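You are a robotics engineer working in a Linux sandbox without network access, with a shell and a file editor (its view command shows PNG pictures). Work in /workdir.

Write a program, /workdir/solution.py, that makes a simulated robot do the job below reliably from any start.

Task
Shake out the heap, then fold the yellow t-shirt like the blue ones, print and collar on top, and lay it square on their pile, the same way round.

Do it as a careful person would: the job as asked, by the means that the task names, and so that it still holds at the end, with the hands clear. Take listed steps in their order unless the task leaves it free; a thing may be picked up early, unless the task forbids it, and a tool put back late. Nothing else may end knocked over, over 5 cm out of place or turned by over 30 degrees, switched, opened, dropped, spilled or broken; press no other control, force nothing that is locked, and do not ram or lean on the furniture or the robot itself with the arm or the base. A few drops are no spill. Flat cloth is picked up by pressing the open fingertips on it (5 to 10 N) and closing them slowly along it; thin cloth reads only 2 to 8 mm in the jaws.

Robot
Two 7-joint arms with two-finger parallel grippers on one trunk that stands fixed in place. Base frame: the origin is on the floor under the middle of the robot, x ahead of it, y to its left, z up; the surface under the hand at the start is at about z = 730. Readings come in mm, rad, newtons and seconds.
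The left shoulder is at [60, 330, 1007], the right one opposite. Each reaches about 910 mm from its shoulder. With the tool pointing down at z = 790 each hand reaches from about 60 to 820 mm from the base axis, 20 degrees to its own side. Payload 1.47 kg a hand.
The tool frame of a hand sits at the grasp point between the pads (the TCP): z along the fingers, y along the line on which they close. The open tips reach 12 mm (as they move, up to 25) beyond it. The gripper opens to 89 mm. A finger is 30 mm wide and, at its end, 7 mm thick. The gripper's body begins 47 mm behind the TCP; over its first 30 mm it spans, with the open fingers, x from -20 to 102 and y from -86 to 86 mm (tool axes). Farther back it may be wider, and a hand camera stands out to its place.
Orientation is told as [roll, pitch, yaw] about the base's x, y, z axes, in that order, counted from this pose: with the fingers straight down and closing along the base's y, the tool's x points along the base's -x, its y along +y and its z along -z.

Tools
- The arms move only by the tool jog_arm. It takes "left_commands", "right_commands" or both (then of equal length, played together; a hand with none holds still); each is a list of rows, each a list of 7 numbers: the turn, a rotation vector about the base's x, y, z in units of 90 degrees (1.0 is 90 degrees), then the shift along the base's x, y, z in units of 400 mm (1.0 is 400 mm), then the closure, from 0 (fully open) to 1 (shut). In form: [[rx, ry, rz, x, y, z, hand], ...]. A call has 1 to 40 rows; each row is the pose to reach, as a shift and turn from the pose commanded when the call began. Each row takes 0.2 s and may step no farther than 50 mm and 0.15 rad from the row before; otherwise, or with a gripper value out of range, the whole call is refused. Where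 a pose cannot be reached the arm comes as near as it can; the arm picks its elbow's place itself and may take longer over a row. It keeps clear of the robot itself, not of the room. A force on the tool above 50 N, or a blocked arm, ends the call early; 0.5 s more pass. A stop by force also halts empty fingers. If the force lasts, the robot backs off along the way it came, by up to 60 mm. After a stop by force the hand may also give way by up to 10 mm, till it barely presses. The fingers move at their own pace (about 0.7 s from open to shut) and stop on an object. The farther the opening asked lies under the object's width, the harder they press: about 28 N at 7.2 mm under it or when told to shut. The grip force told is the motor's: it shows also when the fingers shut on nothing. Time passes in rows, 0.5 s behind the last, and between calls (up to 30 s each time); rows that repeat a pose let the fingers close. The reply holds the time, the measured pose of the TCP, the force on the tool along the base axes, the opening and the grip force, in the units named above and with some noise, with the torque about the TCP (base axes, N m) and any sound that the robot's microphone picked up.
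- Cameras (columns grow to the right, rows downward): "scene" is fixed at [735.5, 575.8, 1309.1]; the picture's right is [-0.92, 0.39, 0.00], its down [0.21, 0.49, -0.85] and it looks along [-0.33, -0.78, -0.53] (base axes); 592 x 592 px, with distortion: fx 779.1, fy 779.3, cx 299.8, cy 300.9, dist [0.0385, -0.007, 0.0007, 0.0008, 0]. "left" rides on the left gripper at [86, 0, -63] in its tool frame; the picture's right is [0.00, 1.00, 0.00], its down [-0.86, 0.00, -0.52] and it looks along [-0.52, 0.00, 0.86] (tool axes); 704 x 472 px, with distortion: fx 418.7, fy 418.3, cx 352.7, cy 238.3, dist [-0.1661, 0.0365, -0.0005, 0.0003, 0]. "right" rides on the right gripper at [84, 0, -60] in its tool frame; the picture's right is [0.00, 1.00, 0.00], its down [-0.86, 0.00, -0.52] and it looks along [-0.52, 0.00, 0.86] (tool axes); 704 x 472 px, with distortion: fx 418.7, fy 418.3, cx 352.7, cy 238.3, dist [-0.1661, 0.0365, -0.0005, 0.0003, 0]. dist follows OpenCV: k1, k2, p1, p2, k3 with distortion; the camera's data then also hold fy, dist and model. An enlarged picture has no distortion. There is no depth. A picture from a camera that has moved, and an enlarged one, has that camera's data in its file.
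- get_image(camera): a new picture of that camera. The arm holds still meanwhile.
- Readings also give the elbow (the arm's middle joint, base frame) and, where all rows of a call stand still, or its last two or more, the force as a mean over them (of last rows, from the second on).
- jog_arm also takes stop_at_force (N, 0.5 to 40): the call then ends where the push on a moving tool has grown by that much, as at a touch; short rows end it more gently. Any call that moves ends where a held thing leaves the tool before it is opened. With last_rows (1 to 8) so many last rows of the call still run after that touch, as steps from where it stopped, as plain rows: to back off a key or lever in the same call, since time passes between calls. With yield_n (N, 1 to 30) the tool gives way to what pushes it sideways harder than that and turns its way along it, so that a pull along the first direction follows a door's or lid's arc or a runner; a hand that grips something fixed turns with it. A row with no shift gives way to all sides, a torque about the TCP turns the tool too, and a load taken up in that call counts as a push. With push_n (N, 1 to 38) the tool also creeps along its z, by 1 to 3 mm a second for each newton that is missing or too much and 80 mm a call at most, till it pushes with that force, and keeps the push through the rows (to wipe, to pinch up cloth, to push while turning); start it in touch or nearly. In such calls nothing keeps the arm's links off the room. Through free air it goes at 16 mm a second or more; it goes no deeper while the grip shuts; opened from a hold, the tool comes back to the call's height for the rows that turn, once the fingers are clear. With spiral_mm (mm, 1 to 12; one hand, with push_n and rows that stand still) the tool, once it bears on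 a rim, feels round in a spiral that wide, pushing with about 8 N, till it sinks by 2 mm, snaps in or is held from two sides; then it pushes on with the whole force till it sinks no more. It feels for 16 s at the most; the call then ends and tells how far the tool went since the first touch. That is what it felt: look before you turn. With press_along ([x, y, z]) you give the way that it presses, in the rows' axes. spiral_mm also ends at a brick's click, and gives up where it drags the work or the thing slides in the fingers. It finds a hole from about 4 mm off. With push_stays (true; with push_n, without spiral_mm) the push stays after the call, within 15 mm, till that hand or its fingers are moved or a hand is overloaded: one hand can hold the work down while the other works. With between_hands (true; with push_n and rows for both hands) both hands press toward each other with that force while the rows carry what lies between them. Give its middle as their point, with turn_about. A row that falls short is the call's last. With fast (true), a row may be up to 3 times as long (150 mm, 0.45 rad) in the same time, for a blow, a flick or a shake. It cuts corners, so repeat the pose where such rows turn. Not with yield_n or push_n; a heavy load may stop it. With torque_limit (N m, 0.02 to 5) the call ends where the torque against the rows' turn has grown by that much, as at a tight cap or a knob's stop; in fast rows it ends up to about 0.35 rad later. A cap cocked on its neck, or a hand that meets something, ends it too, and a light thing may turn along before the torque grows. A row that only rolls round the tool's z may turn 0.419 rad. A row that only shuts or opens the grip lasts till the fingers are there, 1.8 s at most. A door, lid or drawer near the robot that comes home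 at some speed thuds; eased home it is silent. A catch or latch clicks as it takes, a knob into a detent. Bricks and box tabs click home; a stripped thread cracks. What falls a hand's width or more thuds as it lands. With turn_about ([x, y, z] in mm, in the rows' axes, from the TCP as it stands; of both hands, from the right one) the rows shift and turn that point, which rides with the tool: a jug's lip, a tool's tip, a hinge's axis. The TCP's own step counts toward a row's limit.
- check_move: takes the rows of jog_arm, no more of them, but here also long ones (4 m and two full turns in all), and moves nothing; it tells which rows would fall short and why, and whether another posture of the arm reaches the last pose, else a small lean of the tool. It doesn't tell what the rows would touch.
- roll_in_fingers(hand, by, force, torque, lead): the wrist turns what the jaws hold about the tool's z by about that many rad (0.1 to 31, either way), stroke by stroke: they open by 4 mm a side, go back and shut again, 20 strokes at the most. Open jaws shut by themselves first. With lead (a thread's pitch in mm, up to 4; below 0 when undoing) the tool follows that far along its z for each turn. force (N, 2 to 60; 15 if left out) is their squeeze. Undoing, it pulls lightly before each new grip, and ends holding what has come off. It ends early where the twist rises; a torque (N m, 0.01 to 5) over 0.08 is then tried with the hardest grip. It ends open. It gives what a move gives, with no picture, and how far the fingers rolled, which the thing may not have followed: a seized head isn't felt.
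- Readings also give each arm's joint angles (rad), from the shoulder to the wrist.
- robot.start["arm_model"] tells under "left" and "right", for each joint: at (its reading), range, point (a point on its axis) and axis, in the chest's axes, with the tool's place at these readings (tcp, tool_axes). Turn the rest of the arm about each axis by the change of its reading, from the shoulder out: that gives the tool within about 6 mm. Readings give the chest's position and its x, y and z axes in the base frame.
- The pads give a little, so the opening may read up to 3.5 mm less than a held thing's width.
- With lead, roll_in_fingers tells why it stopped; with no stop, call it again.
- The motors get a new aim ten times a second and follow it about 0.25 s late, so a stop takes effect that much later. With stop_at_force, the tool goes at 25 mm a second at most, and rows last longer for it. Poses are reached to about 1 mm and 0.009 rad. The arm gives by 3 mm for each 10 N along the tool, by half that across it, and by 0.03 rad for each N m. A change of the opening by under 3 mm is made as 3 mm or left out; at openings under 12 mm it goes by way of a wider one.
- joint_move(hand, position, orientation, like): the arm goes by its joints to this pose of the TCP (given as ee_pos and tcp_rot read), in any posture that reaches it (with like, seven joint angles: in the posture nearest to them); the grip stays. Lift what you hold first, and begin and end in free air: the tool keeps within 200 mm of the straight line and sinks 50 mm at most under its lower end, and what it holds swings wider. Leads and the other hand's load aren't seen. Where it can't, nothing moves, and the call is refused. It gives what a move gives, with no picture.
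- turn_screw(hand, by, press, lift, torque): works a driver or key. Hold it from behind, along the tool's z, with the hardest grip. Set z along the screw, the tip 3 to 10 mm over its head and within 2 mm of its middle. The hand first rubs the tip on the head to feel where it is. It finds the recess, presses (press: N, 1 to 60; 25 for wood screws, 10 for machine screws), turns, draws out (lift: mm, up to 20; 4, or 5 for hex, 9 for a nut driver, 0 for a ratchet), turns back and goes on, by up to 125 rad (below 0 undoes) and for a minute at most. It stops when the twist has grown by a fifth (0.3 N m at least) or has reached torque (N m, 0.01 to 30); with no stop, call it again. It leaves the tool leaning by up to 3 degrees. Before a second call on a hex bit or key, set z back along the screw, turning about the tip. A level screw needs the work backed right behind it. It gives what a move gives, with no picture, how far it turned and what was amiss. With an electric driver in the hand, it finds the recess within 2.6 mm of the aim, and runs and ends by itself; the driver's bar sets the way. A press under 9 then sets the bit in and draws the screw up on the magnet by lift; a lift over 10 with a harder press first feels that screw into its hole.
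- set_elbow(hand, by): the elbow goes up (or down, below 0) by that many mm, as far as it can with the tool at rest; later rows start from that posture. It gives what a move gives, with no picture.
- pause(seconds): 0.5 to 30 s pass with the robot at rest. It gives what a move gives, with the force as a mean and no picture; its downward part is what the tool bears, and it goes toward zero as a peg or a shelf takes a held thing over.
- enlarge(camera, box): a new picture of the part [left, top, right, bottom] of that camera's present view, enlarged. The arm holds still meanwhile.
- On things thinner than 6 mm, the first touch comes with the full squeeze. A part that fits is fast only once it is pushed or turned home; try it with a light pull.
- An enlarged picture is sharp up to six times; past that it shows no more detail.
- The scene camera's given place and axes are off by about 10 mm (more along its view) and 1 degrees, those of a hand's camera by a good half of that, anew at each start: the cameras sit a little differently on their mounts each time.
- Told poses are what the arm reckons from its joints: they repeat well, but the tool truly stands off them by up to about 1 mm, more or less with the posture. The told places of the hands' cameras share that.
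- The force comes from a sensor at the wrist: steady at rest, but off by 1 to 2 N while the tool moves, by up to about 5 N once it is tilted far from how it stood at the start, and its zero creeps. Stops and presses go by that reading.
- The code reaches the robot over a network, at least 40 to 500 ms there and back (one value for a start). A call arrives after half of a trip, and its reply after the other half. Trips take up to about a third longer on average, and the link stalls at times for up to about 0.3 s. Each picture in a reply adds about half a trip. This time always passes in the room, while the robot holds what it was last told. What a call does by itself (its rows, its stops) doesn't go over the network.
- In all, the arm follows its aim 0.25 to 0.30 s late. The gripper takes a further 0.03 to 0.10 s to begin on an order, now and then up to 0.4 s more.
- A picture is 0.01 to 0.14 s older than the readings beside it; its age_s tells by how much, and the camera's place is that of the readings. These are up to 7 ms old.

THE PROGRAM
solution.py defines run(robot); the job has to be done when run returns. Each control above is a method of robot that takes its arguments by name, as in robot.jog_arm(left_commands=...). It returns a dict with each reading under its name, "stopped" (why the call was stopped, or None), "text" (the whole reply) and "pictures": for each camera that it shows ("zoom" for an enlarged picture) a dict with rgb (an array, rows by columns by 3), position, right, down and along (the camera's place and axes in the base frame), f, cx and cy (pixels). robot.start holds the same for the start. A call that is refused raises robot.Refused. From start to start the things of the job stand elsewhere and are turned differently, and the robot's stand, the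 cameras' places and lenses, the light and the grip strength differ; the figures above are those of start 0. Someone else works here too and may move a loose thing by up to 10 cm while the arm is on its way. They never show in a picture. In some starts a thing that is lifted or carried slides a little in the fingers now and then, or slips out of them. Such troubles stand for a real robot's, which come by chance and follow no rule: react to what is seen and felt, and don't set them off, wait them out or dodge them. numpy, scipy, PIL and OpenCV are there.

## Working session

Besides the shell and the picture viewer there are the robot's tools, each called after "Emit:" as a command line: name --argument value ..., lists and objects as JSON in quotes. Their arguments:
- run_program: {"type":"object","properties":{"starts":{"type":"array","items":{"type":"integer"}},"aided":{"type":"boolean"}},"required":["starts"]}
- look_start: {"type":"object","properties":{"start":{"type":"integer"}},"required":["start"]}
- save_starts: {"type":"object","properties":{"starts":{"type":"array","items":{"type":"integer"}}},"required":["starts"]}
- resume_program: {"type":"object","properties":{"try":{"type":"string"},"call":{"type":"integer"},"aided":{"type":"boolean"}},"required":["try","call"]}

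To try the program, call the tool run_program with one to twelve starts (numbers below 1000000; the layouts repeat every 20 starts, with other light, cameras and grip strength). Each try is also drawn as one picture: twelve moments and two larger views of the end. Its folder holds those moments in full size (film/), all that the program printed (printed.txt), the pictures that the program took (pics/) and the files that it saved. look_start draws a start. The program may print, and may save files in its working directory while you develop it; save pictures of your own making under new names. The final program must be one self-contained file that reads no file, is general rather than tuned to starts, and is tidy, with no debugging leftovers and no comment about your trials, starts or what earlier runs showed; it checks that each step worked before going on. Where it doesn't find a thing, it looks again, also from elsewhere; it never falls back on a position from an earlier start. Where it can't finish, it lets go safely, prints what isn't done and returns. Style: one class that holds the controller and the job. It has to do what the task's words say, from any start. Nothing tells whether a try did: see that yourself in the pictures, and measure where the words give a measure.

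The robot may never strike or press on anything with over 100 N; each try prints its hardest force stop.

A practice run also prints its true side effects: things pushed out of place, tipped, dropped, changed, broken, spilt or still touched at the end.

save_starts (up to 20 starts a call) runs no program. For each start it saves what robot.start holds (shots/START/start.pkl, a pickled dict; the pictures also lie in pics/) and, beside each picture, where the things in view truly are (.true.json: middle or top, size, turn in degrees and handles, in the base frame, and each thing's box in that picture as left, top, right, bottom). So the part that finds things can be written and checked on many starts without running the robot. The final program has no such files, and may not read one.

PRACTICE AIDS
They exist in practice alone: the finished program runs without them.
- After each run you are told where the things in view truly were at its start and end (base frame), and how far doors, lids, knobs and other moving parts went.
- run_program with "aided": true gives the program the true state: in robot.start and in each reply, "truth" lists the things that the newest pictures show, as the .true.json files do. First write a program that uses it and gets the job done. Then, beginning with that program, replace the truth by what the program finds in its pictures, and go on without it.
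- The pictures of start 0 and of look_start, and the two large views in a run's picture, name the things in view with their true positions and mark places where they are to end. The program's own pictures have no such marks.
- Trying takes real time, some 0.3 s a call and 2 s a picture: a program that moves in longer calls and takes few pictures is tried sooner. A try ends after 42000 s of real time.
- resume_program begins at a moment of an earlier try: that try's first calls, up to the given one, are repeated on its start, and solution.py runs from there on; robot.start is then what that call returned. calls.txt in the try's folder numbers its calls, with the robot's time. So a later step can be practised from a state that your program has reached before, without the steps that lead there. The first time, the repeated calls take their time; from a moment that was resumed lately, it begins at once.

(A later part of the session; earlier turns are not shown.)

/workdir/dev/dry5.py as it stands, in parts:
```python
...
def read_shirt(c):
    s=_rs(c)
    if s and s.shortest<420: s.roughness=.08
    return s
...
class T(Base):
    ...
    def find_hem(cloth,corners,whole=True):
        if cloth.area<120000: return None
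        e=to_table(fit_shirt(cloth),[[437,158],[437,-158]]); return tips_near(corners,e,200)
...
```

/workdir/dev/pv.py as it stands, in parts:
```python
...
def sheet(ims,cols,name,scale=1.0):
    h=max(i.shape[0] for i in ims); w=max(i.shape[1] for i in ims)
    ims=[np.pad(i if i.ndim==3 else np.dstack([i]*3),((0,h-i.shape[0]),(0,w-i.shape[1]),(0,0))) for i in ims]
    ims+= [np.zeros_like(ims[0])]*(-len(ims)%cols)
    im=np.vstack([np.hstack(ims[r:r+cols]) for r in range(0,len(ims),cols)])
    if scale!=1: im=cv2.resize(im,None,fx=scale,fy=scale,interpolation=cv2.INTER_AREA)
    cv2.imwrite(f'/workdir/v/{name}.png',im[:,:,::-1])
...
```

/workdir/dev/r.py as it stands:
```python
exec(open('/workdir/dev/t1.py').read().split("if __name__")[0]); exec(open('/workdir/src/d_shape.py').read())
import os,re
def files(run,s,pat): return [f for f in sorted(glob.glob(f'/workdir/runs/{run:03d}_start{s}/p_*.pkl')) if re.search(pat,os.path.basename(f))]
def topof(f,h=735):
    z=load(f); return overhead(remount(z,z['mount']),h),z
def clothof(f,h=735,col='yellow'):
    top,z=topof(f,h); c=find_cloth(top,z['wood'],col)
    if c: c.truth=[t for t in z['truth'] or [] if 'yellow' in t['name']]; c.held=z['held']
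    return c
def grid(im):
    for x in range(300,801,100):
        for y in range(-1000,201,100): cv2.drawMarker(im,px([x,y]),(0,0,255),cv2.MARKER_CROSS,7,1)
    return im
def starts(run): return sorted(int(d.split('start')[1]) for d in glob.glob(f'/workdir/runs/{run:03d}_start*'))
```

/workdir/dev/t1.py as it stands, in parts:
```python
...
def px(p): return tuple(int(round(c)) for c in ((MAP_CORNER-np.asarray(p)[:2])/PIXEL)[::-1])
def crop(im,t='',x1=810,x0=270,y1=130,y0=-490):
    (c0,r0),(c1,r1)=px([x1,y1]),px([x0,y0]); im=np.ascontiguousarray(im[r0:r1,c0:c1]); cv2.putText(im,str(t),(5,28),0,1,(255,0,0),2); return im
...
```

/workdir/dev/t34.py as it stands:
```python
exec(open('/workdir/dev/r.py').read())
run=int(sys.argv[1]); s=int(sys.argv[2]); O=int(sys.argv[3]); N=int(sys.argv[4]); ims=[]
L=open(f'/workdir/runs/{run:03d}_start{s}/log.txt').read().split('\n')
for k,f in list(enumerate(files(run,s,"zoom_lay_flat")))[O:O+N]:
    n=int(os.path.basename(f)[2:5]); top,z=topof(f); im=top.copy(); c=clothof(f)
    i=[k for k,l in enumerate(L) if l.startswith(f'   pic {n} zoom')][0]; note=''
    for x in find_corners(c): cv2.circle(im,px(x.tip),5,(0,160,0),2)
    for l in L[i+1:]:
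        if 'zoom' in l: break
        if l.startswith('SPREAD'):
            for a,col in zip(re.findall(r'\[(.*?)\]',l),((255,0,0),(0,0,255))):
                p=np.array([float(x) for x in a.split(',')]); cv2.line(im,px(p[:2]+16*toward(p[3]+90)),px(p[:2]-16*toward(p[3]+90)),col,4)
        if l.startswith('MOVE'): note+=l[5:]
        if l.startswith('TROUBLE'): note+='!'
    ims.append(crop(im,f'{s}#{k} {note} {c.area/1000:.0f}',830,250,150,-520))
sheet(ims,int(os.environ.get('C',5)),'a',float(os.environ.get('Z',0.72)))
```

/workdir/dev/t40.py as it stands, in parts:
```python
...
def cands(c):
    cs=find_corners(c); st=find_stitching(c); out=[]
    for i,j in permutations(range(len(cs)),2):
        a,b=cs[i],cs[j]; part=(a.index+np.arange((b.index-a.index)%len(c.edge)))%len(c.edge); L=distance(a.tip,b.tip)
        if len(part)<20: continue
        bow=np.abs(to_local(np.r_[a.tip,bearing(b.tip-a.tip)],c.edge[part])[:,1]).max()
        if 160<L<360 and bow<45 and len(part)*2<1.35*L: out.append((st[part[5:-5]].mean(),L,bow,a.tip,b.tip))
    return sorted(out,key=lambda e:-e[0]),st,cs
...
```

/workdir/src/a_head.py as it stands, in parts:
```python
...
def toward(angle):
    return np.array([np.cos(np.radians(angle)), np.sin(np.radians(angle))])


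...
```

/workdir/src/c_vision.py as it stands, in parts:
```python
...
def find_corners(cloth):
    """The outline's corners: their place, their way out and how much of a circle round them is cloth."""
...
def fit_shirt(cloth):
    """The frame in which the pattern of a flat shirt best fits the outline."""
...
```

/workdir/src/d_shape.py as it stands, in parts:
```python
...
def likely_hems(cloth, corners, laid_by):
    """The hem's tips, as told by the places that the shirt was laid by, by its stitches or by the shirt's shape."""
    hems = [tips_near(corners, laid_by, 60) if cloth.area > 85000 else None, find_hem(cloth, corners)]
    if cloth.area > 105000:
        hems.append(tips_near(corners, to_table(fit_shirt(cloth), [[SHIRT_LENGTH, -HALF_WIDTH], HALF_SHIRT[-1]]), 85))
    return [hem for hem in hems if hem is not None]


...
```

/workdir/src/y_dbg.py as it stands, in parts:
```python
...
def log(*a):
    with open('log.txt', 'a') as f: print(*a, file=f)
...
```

```bash
cd /workdir/runs; ls | tail -20; for d in 025_start*; do echo "== $d"; grep -E '^TROUBLE|^PLACED|^STRIP' $d/log.txt | cut -c1-260; done; cat ../dev/t33.py
```

```text
020_start108
020_start111
020_start112
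020_start115
020_start116
020_start117
020_start118
020_start119
025_start108
025_start201
025_start303
025_start304
025_start305
025_start306
025_start309
025_start310
025_start313
025_start314
025_start315
025_start335
== 025_start108
TROUBLE a move was stopped
STRIP {'frame': [532.0, -144.0, -10.0], 'size': [421.0, 176.0], 'fill': 1.01, 'sticking_out': 9.0}
PLACED {'frame': [453.0, -382.0, 4.0], 'size': [232.0, 199.0], 'fill': 1.0, 'sticking_out': 18.0, 'overall': [234.0, 226.0], 'emblem': [-27.0, 37.0], 'neat': 0.0, 'square': 1.0} 500 1579
TROUBLE the shirt isn't folded neatly
STRIP {'frame': [541.0, -128.0, -11.0], 'size': [423.0, 173.0], 'fill': 1.01, 'sticking_out': 10.0}
PLACED {'frame': [453.0, -367.0, 3.0], 'size': [233.0, 195.0], 'fill': 0.98, 'sticking_out': 8.0, 'overall': [234.0, 206.0], 'emblem': [-30.0, 28.0], 'neat': 1.0, 'square': 1.0} 651 1604
== 025_start201
STRIP {'frame': [546.0, -136.0, -11.0], 'size': [420.0, 168.0], 'fill': 1.01, 'sticking_out': 14.0}
PLACED {'frame': [446.0, -368.0, 2.0], 'size': [225.0, 187.0], 'fill': 0.99, 'sticking_out': 10.0, 'overall': [226.0, 203.0], 'emblem': [-22.0, 19.0], 'neat': 1.0, 'square': 1.0} 958 1609
== 025_start303
STRIP {'frame': [491.0, -141.0, -8.0], 'size': [421.0, 185.0], 'fill': 1.0, 'sticking_out': 14.0}
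PLACED {'frame': [446.0, -394.0, 12.0], 'size': [225.0, 198.0], 'fill': 1.0, 'sticking_out': 8.0, 'overall': [227.0, 211.0], 'emblem': [-20.0, 32.0], 'neat': 0.0, 'square': 1.0} 983 1651
TROUBLE the shirt isn't folded neatly
STRIP {'frame': [543.0, -131.0, -12.0], 'size': [421.0, 172.0], 'fill': 0.99, 'sticking_out': 13.0}
PLACED {'frame': [447.0, -374.0, 7.0], 'size': [231.0, 189.0], 'fill': 1.0, 'sticking_out': 12.0, 'overall': [232.0, 208.0], 'emblem': [-23.0, 17.0], 'neat': 1.0, 'square': 1.0} 963 1646
== 025_start304
TROUBLE a move was stopped
TROUBLE a move was stopped
STRIP {'frame': [480.0, -154.0, -14.0], 'size': [421.0, 175.0], 'fill': 1.0, 'sticking_out': 10.0}
PLACED {'frame': [447.0, -410.0, 0.0], 'size': [228.0, 189.0], 'fill': 0.99, 'sticking_out': 4.0, 'overall': [229.0, 197.0], 'emblem': [-22.0, 39.0], 'neat': 1.0, 'square': 1.0} 915 1627
== 025_start305
STRIP {'frame': [549.0, -148.0, -13.0], 'size': [412.0, 161.0], 'fill': 1.03, 'sticking_out': 13.0}
PLACED {'frame': [439.0, -396.0, 15.0], 'size': [225.0, 180.0], 'fill': 1.0, 'sticking_out': 8.0, 'overall': [229.0, 194.0], 'emblem': [-20.0, 33.0], 'neat': 1.0, 'square': 1.0} 1005 1636
== 025_start306
STRIP {'frame': [543.0, -128.0, -10.0], 'size': [419.0, 177.0], 'fill': 1.0, 'sticking_out': 14.0}
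PLACED {'frame': [448.0, -362.0, 2.0], 'size': [228.0, 191.0], 'fill': 1.0, 'sticking_out': 7.0, 'overall': [231.0, 204.0], 'emblem': [-13.0, 26.0], 'neat': 1.0, 'square': 1.0} 989 1634
== 025_start309
TROUBLE the cloth slipped from the fingers
STRIP {'frame': [549.0, -134.0, -10.0], 'size': [397.0, 167.0], 'fill': 1.02, 'sticking_out': 21.0}
PLACED {'frame': [443.0, -356.0, 1.0], 'size': [233.0, 197.0], 'fill': 0.97, 'sticking_out': 9.0, 'overall': [234.0, 212.0], 'emblem': [-21.0, 30.0], 'neat': 0.0, 'square': 1.0} 1034 1644
TROUBLE the shirt isn't folded neatly
TROUBLE the shirt doesn't come to lie flat
== 025_start310
STRIP {'frame': [548.0, -130.0, -9.0], 'size': [423.0, 183.0], 'fill': 1.0, 'sticking_out': 11.0}
PLACED {'frame': [450.0, -363.0, 1.0], 'size': [235.0, 199.0], 'fill': 0.98, 'sticking_out': 7.0, 'overall': [238.0, 209.0], 'emblem': [-29.0, 38.0], 'neat': 1.0, 'square': 1.0} 991 1633
== 025_start313
STRIP {'frame': [548.0, -136.0, -10.0], 'size': [422.0, 170.0], 'fill': 1.02, 'sticking_out': 11.0}
PLACED {'frame': [447.0, -361.0, 1.0], 'size': [229.0, 188.0], 'fill': 0.98, 'sticking_out': 7.0, 'overall': [231.0, 200.0], 'emblem': [-22.0, 24.0], 'neat': 1.0, 'square': 1.0} 968 1646
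== 025_start314
TROUBLE a move was stopped
STRIP {'frame': [547.0, -129.0, -9.0], 'size': [423.0, 176.0], 'fill': 1.01, 'sticking_out': 10.0}
PLACED {'frame': [450.0, -363.0, 2.0], 'size': [226.0, 188.0], 'fill': 1.0, 'sticking_out': 3.0, 'overall': [228.0, 194.0], 'emblem': [-26.0, 30.0], 'neat': 1.0, 'square': 1.0} 975 1658
== 025_start315
TROUBLE the cloth slipped from the fingers
STRIP {'frame': [550.0, -130.0, -10.0], 'size': [420.0, 174.0], 'fill': 1.0, 'sticking_out': 11.0}
PLACED {'frame': [447.0, -374.0, 2.0], 'size': [232.0, 193.0], 'fill': 0.98, 'sticking_out': 8.0, 'overall': [234.0, 207.0], 'emblem': [-23.0, 32.0], 'neat': 1.0, 'square': 1.0} 1008 1629
== 025_start335
STRIP {'frame': [521.0, -75.0, -6.0], 'size': [428.0, 172.0], 'fill': 1.0, 'sticking_out': 10.0}
PLACED {'frame': [448.0, -316.0, 7.0], 'size': [230.0, 182.0], 'fill': 1.0, 'sticking_out': 6.0, 'overall': [231.0, 195.0], 'emblem': [-27.0, 38.0], 'neat': 1.0, 'square': 1.0} 955 1617
exec(open('/workdir/dev/r.py').read())
run=int(sys.argv[1]); ims=[]
for s in starts(run):
    L=open(f'/workdir/runs/{run:03d}_start{s}/log.txt').read()
    ok=re.findall(r"'sticking_out': ([\d.]+), 'overall'.*?'neat': (\d).*?'square': (\d)",L)
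    for g,o in zip(files(run,s,'zoom_inspect'),ok):
        c=load(g)['position']; ims.append(crop(topof(g,794)[0],f'{s} {o[0]} n{o[1]} s{o[2]}',c[0]+170,c[0]-130,c[1]+150,c[1]-150))
sheet(ims,5,'a',1.5)
```

```bash
cd /workdir/dev; python3 t33.py 25
```

```text
(no output)
```

View /workdir/v/a.png

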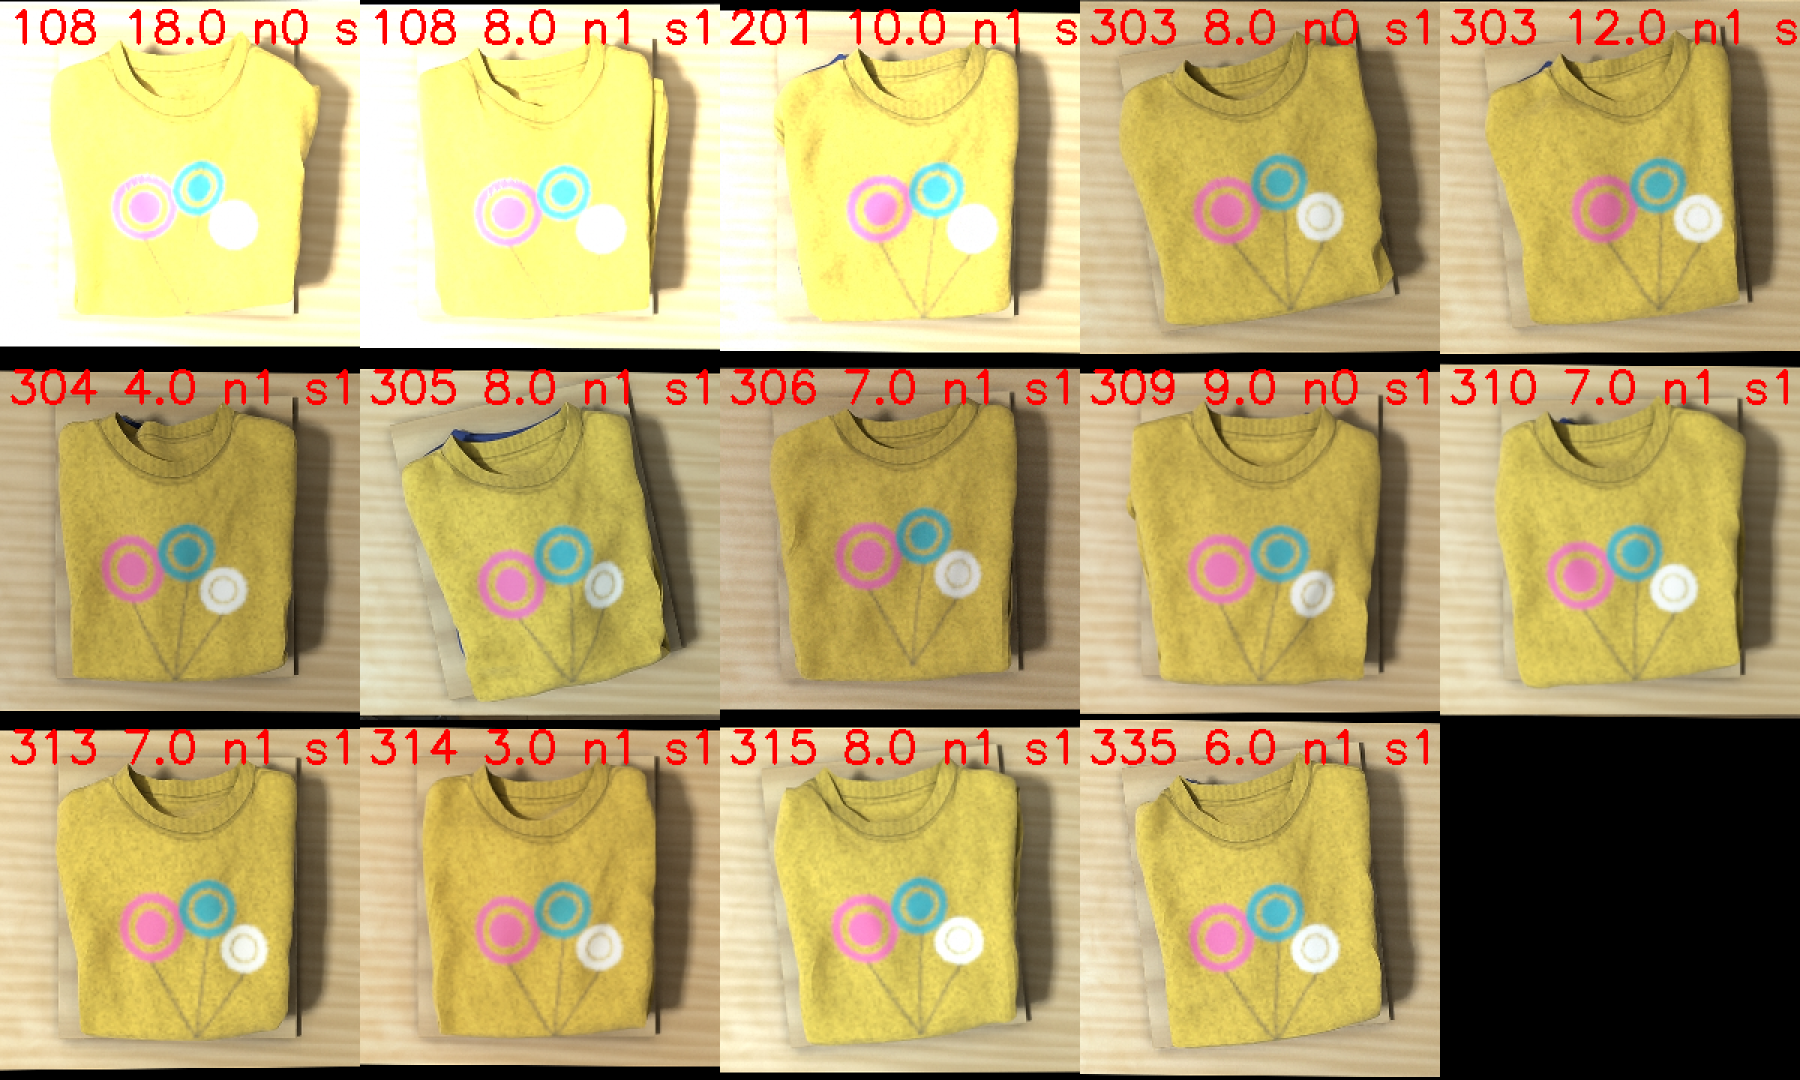

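```bash
cd /workdir/runs; for s in 108 304 314; do echo "== $s"; grep -B4 -A2 'a move was stopped' 025_start$s/log.txt | cut -c1-520; done; cd ../dev; Z=0.6 C=6 python3 t34.py 25 309 0 30
```

```text
== 108
[236.2 real 5078] jog pinch n=7 L [302.   52.  761.1] w4.5 F[0.2, -0.7, 0.1] q[ 0.2  0.1  0.6  2.6 -0.2  0.4  0.3] R [ 298.  -199.6  761.3] w1.8 F[-0.2, 0.8, -0.3] q[ 0.  -0.2  0.5  2.9  0.3  0.4 -0.4]
[238.9 real 5157] jog hang_up n=6 L [ 409.9   26.6 1240.6] w4.5 F[0.3, -0.7, -0.7] q[ 0.1 -0.2  0.6  1.6 -0.2  1.4  0.1] R [ 410.4 -226.5 1241.4] w1.8 F[1.2, 0.3, 0.2] q[-0.1 -0.6  0.3  1.9  0.1  1.4 -0.6]
[240.0 real 5185] jog lay_by_hem n=2 L [ 409.5   34.9 1241.9] w4.5 F[-0.1, -2.8, -0.6] q[ 0.1 -0.3  0.6  1.6 -0.1  1.4  0. ] R [ 409.1 -236.1 1241. ] w1.8 F[0.9, 1.8, -0.6] q[-0.1 -0.6  0.2  1.9  0.1  1.4 -0.6]
[243.2 real 5253] jog fling n=15 L [479.5  19.5 807.6] w4.5 F[0.4, 0.1, -0.1] q[ 0.1  0.4  0.5  2.1 -0.5  0.6  0.1] R [ 432.  -254.4  808.3] w0.0 F[1.0, -0.2, 0.2] q[-0.2 -0.1  0.4  2.7 -0.1  0.4 -0.3] stopped in row 13 (right hand): the held thing left the tool; the commanded pose is now the measured one
TROUBLE a move was stopped
[245.1 real 5293] jog put_down n=2 L [479.7  19.3 770.2] w4.5 F[0.0, 0.2, 0.0] q[ 0.2  0.5  0.5  2.1 -0.5  0.5  0.2]
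[247.5 real 5313] jog put_down n=3 L [480.   19.5 820.4] w44.4 F[0.0, 0.2, -0.1] q[ 0.1  0.4  0.6  2.1 -0.4  0.6  0.1] R [ 431.7 -254.6  859.6] w44.8 F[0.1, -0.4, 0.2] q[-0.1 -0.2  0.4  2.6  0.   0.6 -0.4]
== 304
[89.9 real 1170] jog unwind n=0 L [ 399.6  379.4 1074.5] w88.8 F[0.3, 0.4, -0.2] q[-0.  -0.5 -0.1  2.2 -0.   1.4  1.1]
[92.2 real 1176] jog unwind n=0 R [ 450.1 -250.1 1125.3] w88.8 F[-0.3, -0.1, -0.3] q[ 0.1 -0.3  0.1  1.9  0.   1.5  0.2]
[94.2 real 1181] jog retire n=3 L [ 399.6  379.7 1073.7] w88.8 F[0.3, 0.3, -0.4] q[-0.  -0.5 -0.1  2.2 -0.   1.4  1.1] R [ 450.1 -250.2 1122.5] w88.8 F[-0.4, -0.3, -0.2] q[ 0.1 -0.3  0.1  1.9  0.   1.5  0.2]
[97.8 real 1191] jog approach n=9 L [ 336.5 -290.1  904.2] w42.0 F[-0.2, -0.4, -0.4] q[ 0.7  0.6  0.6  1.8 -1.5  0.6  1.8] R [ 681.6 -278.4  898.7] w42.4 F[-0.4, 0.0, -0.4] q[-0.1  0.8  0.1  1.1  0.2  1.4 -2.2] left hand out of reach, approached as far as the arm can: row 7 (row 7: the arm would meet the other arm; short by 29.0 mm and 0.087 rad)
TROUBLE a move was stopped
[99.8 real 1195] jog put_down n=3 L [ 336.4 -290.7  954.3] w45.2 F[0.0, -0.3, -0.9] q[ 0.7  0.5  0.6  1.8 -1.4  0.7  1.6] R [ 680.  -280.5  947.8] w45.2 F[-0.4, 0.0, -0.2] q[-0.1  0.7  0.1  1.1  0.2  1.5 -2.2]
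[103.5 real 1204] jog retire n=14 L [ 399.6  379.5 1073.4] w88.8 F[0.2, 0.3, -0.2] q[ 0.6 -0.6 -0.6  2.2 -0.3  1.5  1.4] R [ 478.3 -169.5 1353.8] w88.8 F[-0.2, -0.1, -0.5] q[ 0.1 -0.2  0.3  1.3 -0.2  1.6  0.4]
--
[118.1 real 1241] jog unwind n=0 L [ 400.1  379.9 1074. ] w88.8 F[-0.1, 0.4, -0.2] q[-0.  -0.5 -0.1  2.2 -0.   1.4  1.1]
[121.1 real 1248] jog unwind n=0 R [ 450.3 -250.  1123.9] w88.8 F[0.1, -0.5, 0.1] q[ 0.1 -0.3  0.1  1.9  0.   1.5  0.2]
[122.4 real 1252] jog retire n=3 L [ 400.3  380.1 1074. ] w88.8 F[0.1, 0.2, -0.4] q[-0.  -0.5 -0.1  2.2 -0.   1.4  1.1] R [ 449.3 -250.6 1123.9] w88.8 F[-0.1, 0.1, -0.2] q[ 0.1 -0.3  0.1  1.9  0.   1.5  0.2]
[127.1 real 1266] jog approach n=9 L [ 337.  -281.5  907. ] w41.6 F[0.0, -0.1, -0.9] q[ 0.6  0.6  0.7  1.8 -1.5  0.7  1.8] R [ 682.1 -281.8  899.5] w42.4 F[0.1, 0.1, -0.5] q[ 2.5 -1.3 -1.7  1.  -0.8  1.7 -1.8] left hand out of reach, approached as far as the arm can: row 7 (row 7: the arm would meet the other arm; short by 40.0 mm and 0.105 rad)
TROUBLE a move was stopped
[129.2 real 1272] jog put_down n=3 L [ 335.4 -281.8  957.9] w44.8 F[-0.4, -0.1, -0.8] q[ 0.6  0.5  0.8  1.8 -1.4  0.7  1.7] R [ 681.3 -281.2  949.1] w45.2 F[-0.5, 0.4, -0.6] q[ 2.5 -1.2 -1.7  1.  -0.8  1.7 -1.8]
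[132.9 real 1282] jog retire n=14 L [ 400.2  380.3 1073.6] w88.8 F[0.0, 0.1, 0.1] q[ 0.6 -0.6 -0.5  2.2 -0.3  1.5  1.4] R [ 478.1 -170.2 1353.2] w88.8 F[-0.1, 0.0, -0.4] q[ 1.6 -0.3 -0.7  1.3 -0.6  1.7  0.6]
== 314
[113.9 real 2006] jog pinch n=7 L [605.6 -22.6 767.8] w2.3 F[-0.3, 0.1, -0.4] q[ 0.2  1.   0.4  1.2  0.1  1.1 -1.8] R [391.8  14.9 762.3] w4.3 F[0.2, -0.3, 0.0] q[ 0.4  0.4  0.4  2.2 -0.3  0.6  2.2]
[117.0 real 2093] jog hang_up n=8 L [ 411.1    6.6 1240.8] w2.3 F[-0.1, 0.0, -0.2] q[ 0.4 -0.2  0.4  1.5 -0.3  1.5  0.4] R [ 409.8 -205.8 1241.4] w4.3 F[-0.2, 0.4, -0.6] q[ 0.3 -0.6  0.1  1.9 -0.1  1.4 -0.2]
[118.0 real 2125] jog lay_by_hem n=2 L [ 408.1   32.4 1242.7] w2.3 F[0.1, -7.2, -0.4] q[ 0.4 -0.2  0.4  1.6 -0.2  1.4  0.3] R [ 409.4 -232.4 1241.8] w5.1 F[-0.4, 7.7, -0.3] q[ 0.3 -0.6  0.1  1.9 -0.1  1.4 -0.3]
[119.0 real 2160] jog fling n=15 L [ 424.5   33.3 1240.8] w2.3 F[0.1, 0.6, -0.9] q[ 0.4 -0.2  0.3  1.6 -0.2  1.4  0.1] R [ 374.9 -249.9 1242.2] w0.0 F[0.2, 0.1, 0.1] q[ 0.2 -0.7  0.1  2.  -0.1  1.5 -0.1] stopped in row 3 (right hand): the held thing left the tool; the commanded pose is now the measured one
TROUBLE a move was stopped
[121.3 real 2269] jog put_down n=7 L [375.8  32.7 769. ] w2.3 F[-0.6, 1.3, 6.4] q[ 0.4  0.2  0.4  2.5 -1.4  0.3  1.4]
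[124.1 real 2389] jog put_down n=3 L [373.8  32.5 817.7] w44.5 F[0.1, 0.1, -0.2] q[ 0.3  0.   0.4  2.6 -1.   0.3  1.1] R [ 375.  -250.1 1292.3] w44.9 F[0.1, -0.2, 0.1] q[ 0.2 -0.6  0.1  1.7 -0.1  1.6 -0.2]
```

View /workdir/v/a.png

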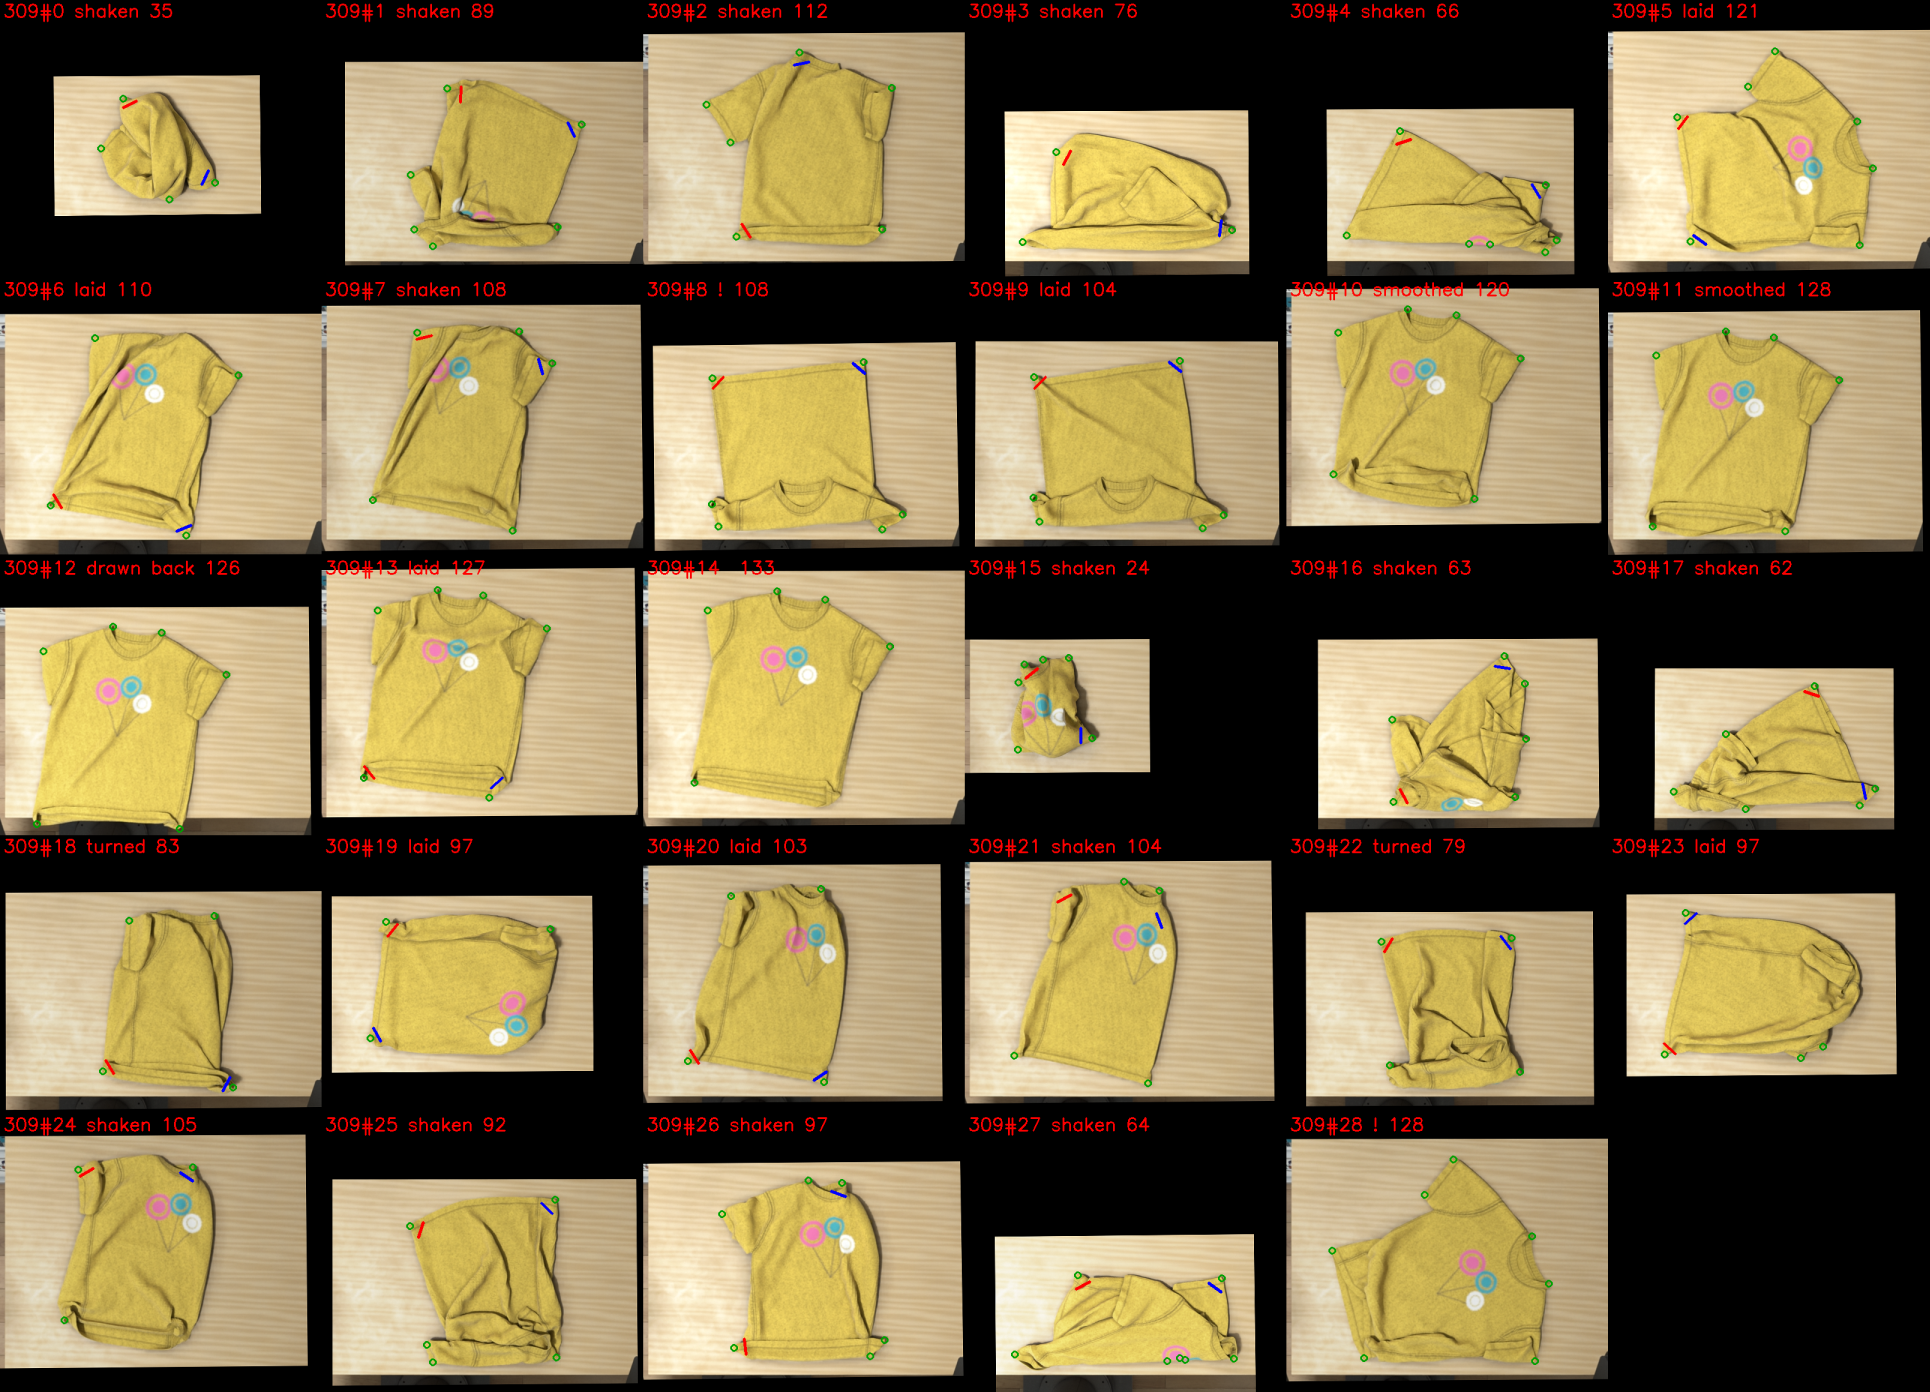

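```bash
cd /workdir/dev; cat > t43.py <<'E'
exec(open('/workdir/dev/r.py').read())
run=int(sys.argv[1]); ims=[]
for spec in sys.argv[2:]:
  s,O,E=map(int,spec.split(':'))
  L=open(f'/workdir/runs/{run:03d}_start{s}/log.txt').read().split('\n')
  for k,f in list(enumerate(files(run,s,"zoom_lay_flat")))[O:E+1]:
    n=int(os.path.basename(f)[2:5]); top,z=topof(f); im=top.copy(); c=clothof(f)
    i=[k for k,l in enumerate(L) if l.startswith(f'   pic {n} zoom')][0]; note=''
    for x in find_corners(c): cv2.circle(im,px(x.tip),5,(0,160,0),2)
    for l in L[i+1:]:
        if 'zoom' in l: break
        if l.startswith('SPREAD'):
            for a,col in zip(re.findall(r'\[(.*?)\]',l),((255,0,0),(0,0,255))):
                p=np.array([float(x) for x in a.split(',')]); cv2.line(im,px(p[:2]+16*toward(p[3]+90)),px(p[:2]-16*toward(p[3]+90)),col,4)
        if l.startswith('MOVE'): note+=l[5:]
        if l.startswith('TROUBLE'): note+='!'
    ims.append(crop(im,f'{s}#{k} {note} {c.area/1000:.0f}',830,250,150,-520))
sheet(ims,int(os.environ.get('C',7)),'a',float(os.environ.get('Z',0.52)))
E
python3 t43.py 25 303:3:16 304:0:7 314:0:8 335:0:5
```

```text
(no output)
```

View /workdir/v/a.png

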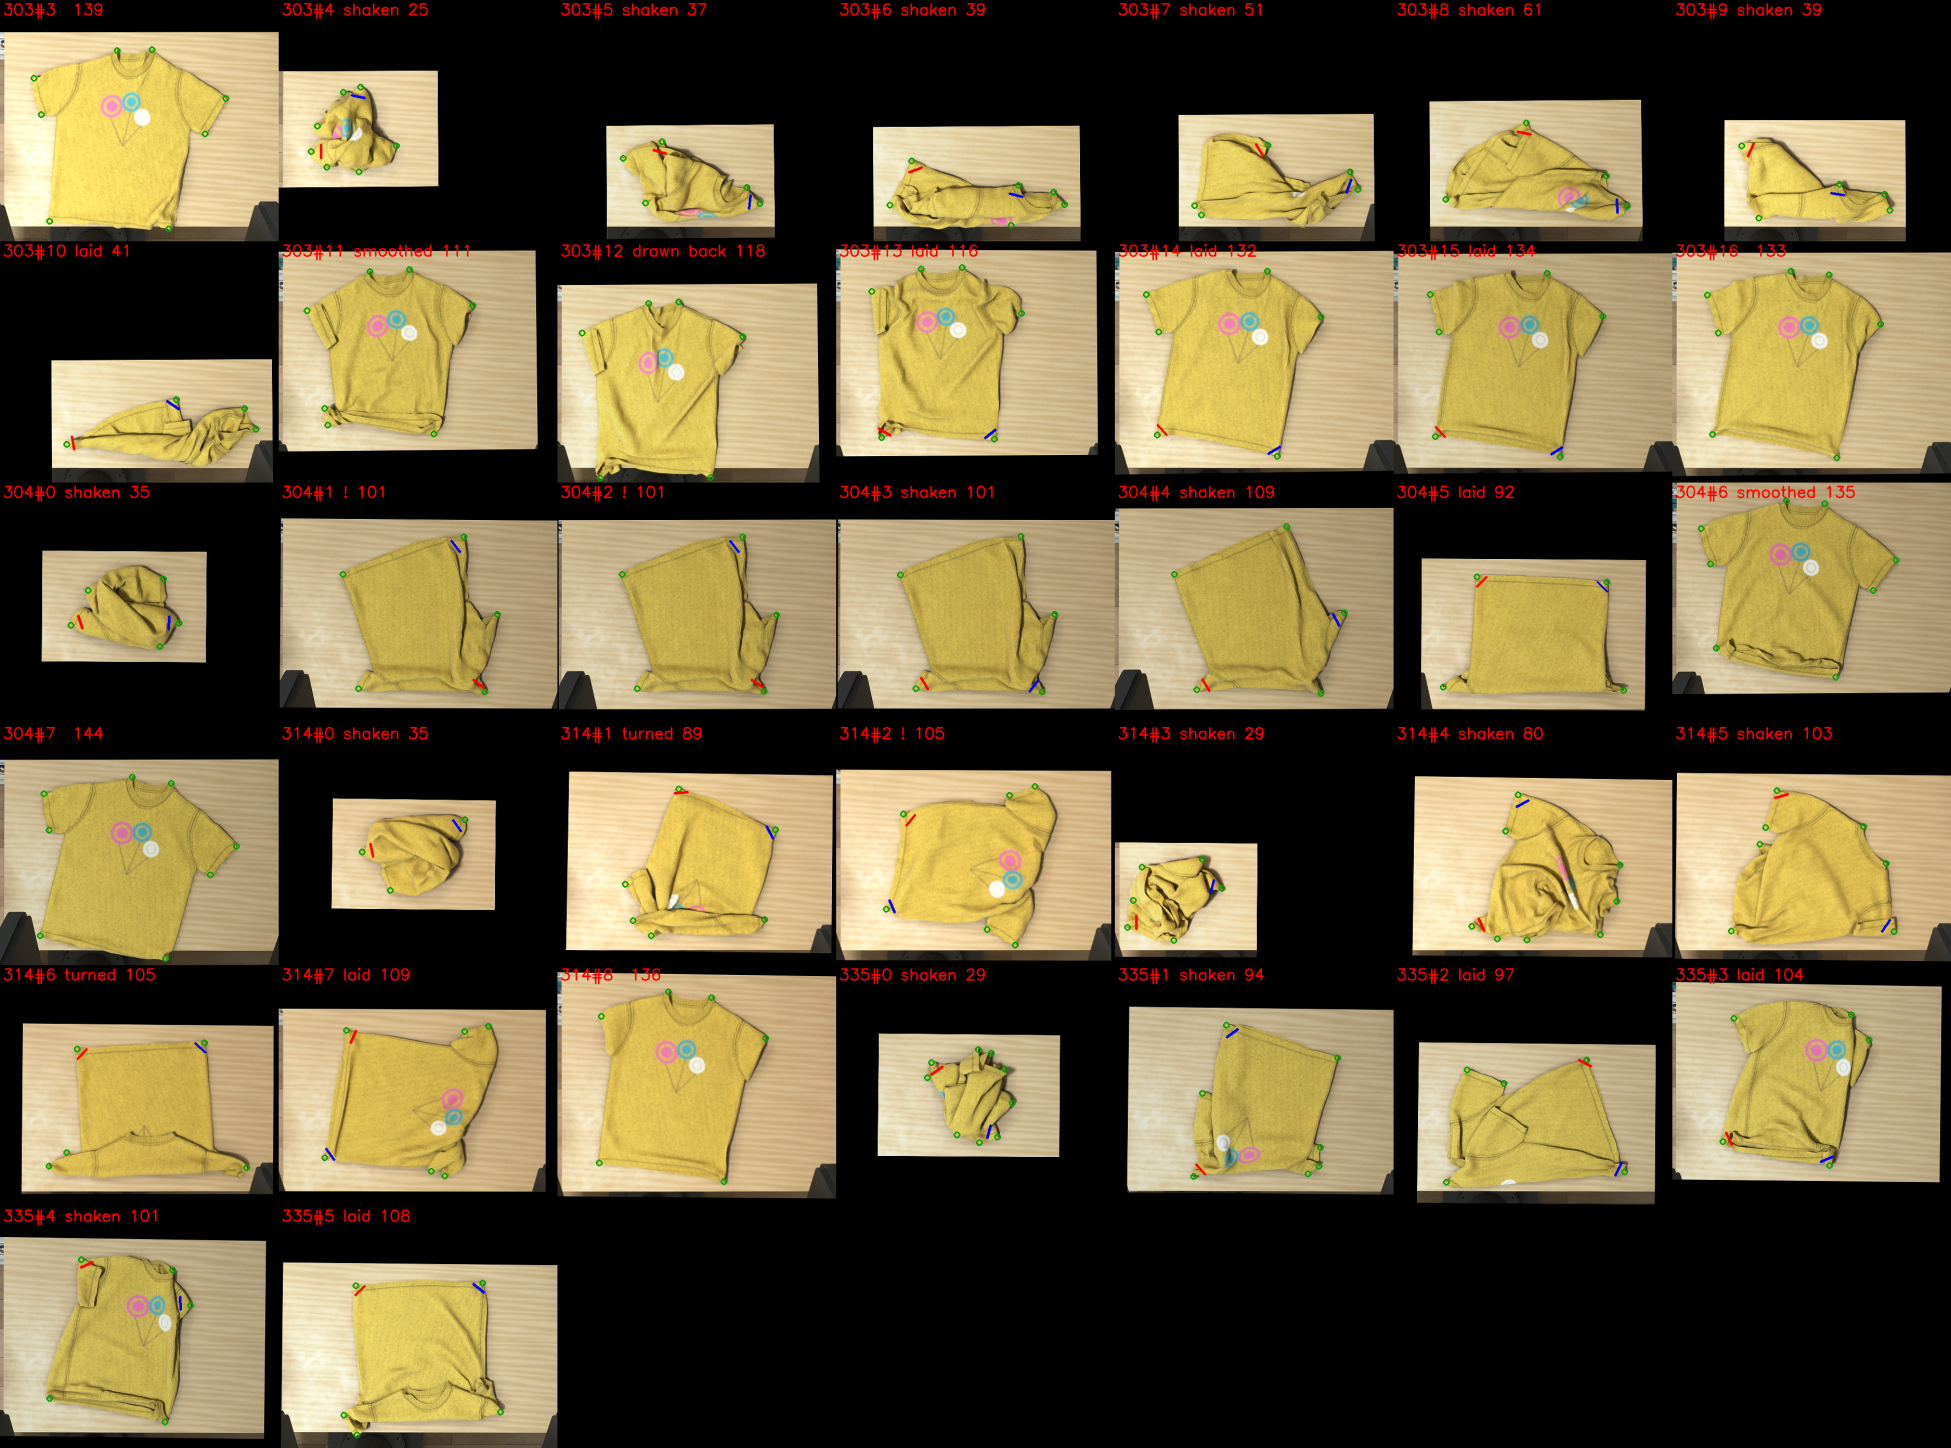

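```bash
cd /workdir/dev; cat > t44.py <<'E'
exec(open('/workdir/dev/t40.py').read().split('\ndef one')[0]); exec(open('/workdir/src/b_arm.py').read())
ims=[]
for s,k in ((304,1),(304,4),(335,1),(309,1),(309,2),(309,25),(309,26),(306,1)):
    f=files(25,s,'zoom_lay_flat')[k]; top,z=topof(f); c=clothof(f)
    C,st,cs=cands(c); h=find_hem(c,cs); print(s,k,c.area,'hem',None if h is None else h.round().tolist(),[(round(float(q),2),round(L),round(b),a.round().tolist(),bb.round().tolist()) for q,L,b,a,bb in C[:3]])
    print('   likely',[h.round().tolist() for h in likely_hems(c,cs,[])],'fit',fit_shirt(c), 'shirt', bool(read_shirt(c)))
    im=top.copy()
    for p in c.edge[st]: cv2.circle(im,px(p),2,(255,0,0),-1)
    for x in cs: cv2.circle(im,px(x.tip),6,(0,160,0),2)
    ims.append(crop(im,f'{s}#{k}',830,250,150,-520))
sheet(ims,4,'a',0.9)
E
python3 t44.py
```

```text
304 1 100957.8125 hem None [(0.64, 305, 22, [700.0, -295.0], [609.0, -4.0]), (0.41, 189, 18, [327.0, -345.0], [514.0, -375.0]), (0.37, 304, 5, [335.0, -41.0], [327.0, -345.0])]
   likely [] fit [637.  -36.7 217.8] shirt False
304 4 108940.625 hem [[726.0, -262.0], [610.0, 8.0]] [(0.65, 294, 10, [726.0, -262.0], [610.0, 8.0]), (0.4, 299, 13, [333.0, -46.0], [324.0, -344.0]), (0.32, 250, 35, [517.0, -401.0], [726.0, -262.0])]
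   likely [[[726.0, -262.0], [610.0, 8.0]]] fit [ 323.2 -247.7   17.5] shirt False
335 1 93984.375 hem None [(0.55, 278, 11, [608.0, -385.0], [687.0, -118.0]), (0.3, 276, 15, [323.0, -38.0], [329.0, -314.0]), (0.27, 302, 17, [323.0, -38.0], [348.0, -340.0])]
   likely [] fit [592.8 -68.5 241.7] shirt False
309 1 89337.5 hem None [(0.94, 289, 35, [571.0, -391.0], [647.0, -111.0]), (0.47, 263, 30, [318.0, -81.0], [357.0, -341.0]), (0.41, 298, 38, [353.0, -43.0], [357.0, -341.0])]
   likely [] fit [ 656.8 -204.8  175.4] shirt False
309 2 112407.8125 hem None [(0.58, 305, 29, [337.0, -43.0], [353.0, -348.0]), (0.54, 207, 6, [647.0, -368.0], [721.0, -174.0]), (0.3, 295, 14, [353.0, -348.0], [647.0, -368.0])]
   likely [] fit [ 708.  -236.   175.9] shirt False
309 25 92167.1875 hem None [(1.0, 307, 31, [651.0, -336.0], [596.0, -33.0]), (0.27, 328, 12, [323.0, -339.0], [651.0, -336.0]), (0.25, 287, 38, [596.0, -33.0], [313.0, -82.0])]
   likely [] fit [ 304.7 -290.6   17.9] shirt False
309 26 96707.8125 hem None [(0.28, 257, 23, [686.0, -264.0], [621.0, -14.0]), (0.13, 339, 39, [359.0, -352.0], [686.0, -264.0]), (0.08, 314, 34, [343.0, -38.0], [359.0, -352.0])]
   likely [] fit [ 689.6 -162.5  184.9] shirt False
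306 1 102479.6875 hem [[709.0, -292.0], [609.0, -2.0]] [(0.96, 307, 17, [709.0, -292.0], [609.0, -2.0]), (0.6, 213, 41, [512.0, -374.0], [709.0, -292.0]), (0.25, 186, 22, [327.0, -347.0], [512.0, -374.0])]
   likely [[[709.0, -292.0], [609.0, -2.0]]] fit [635.3 -36.8 219.4] shirt False
```

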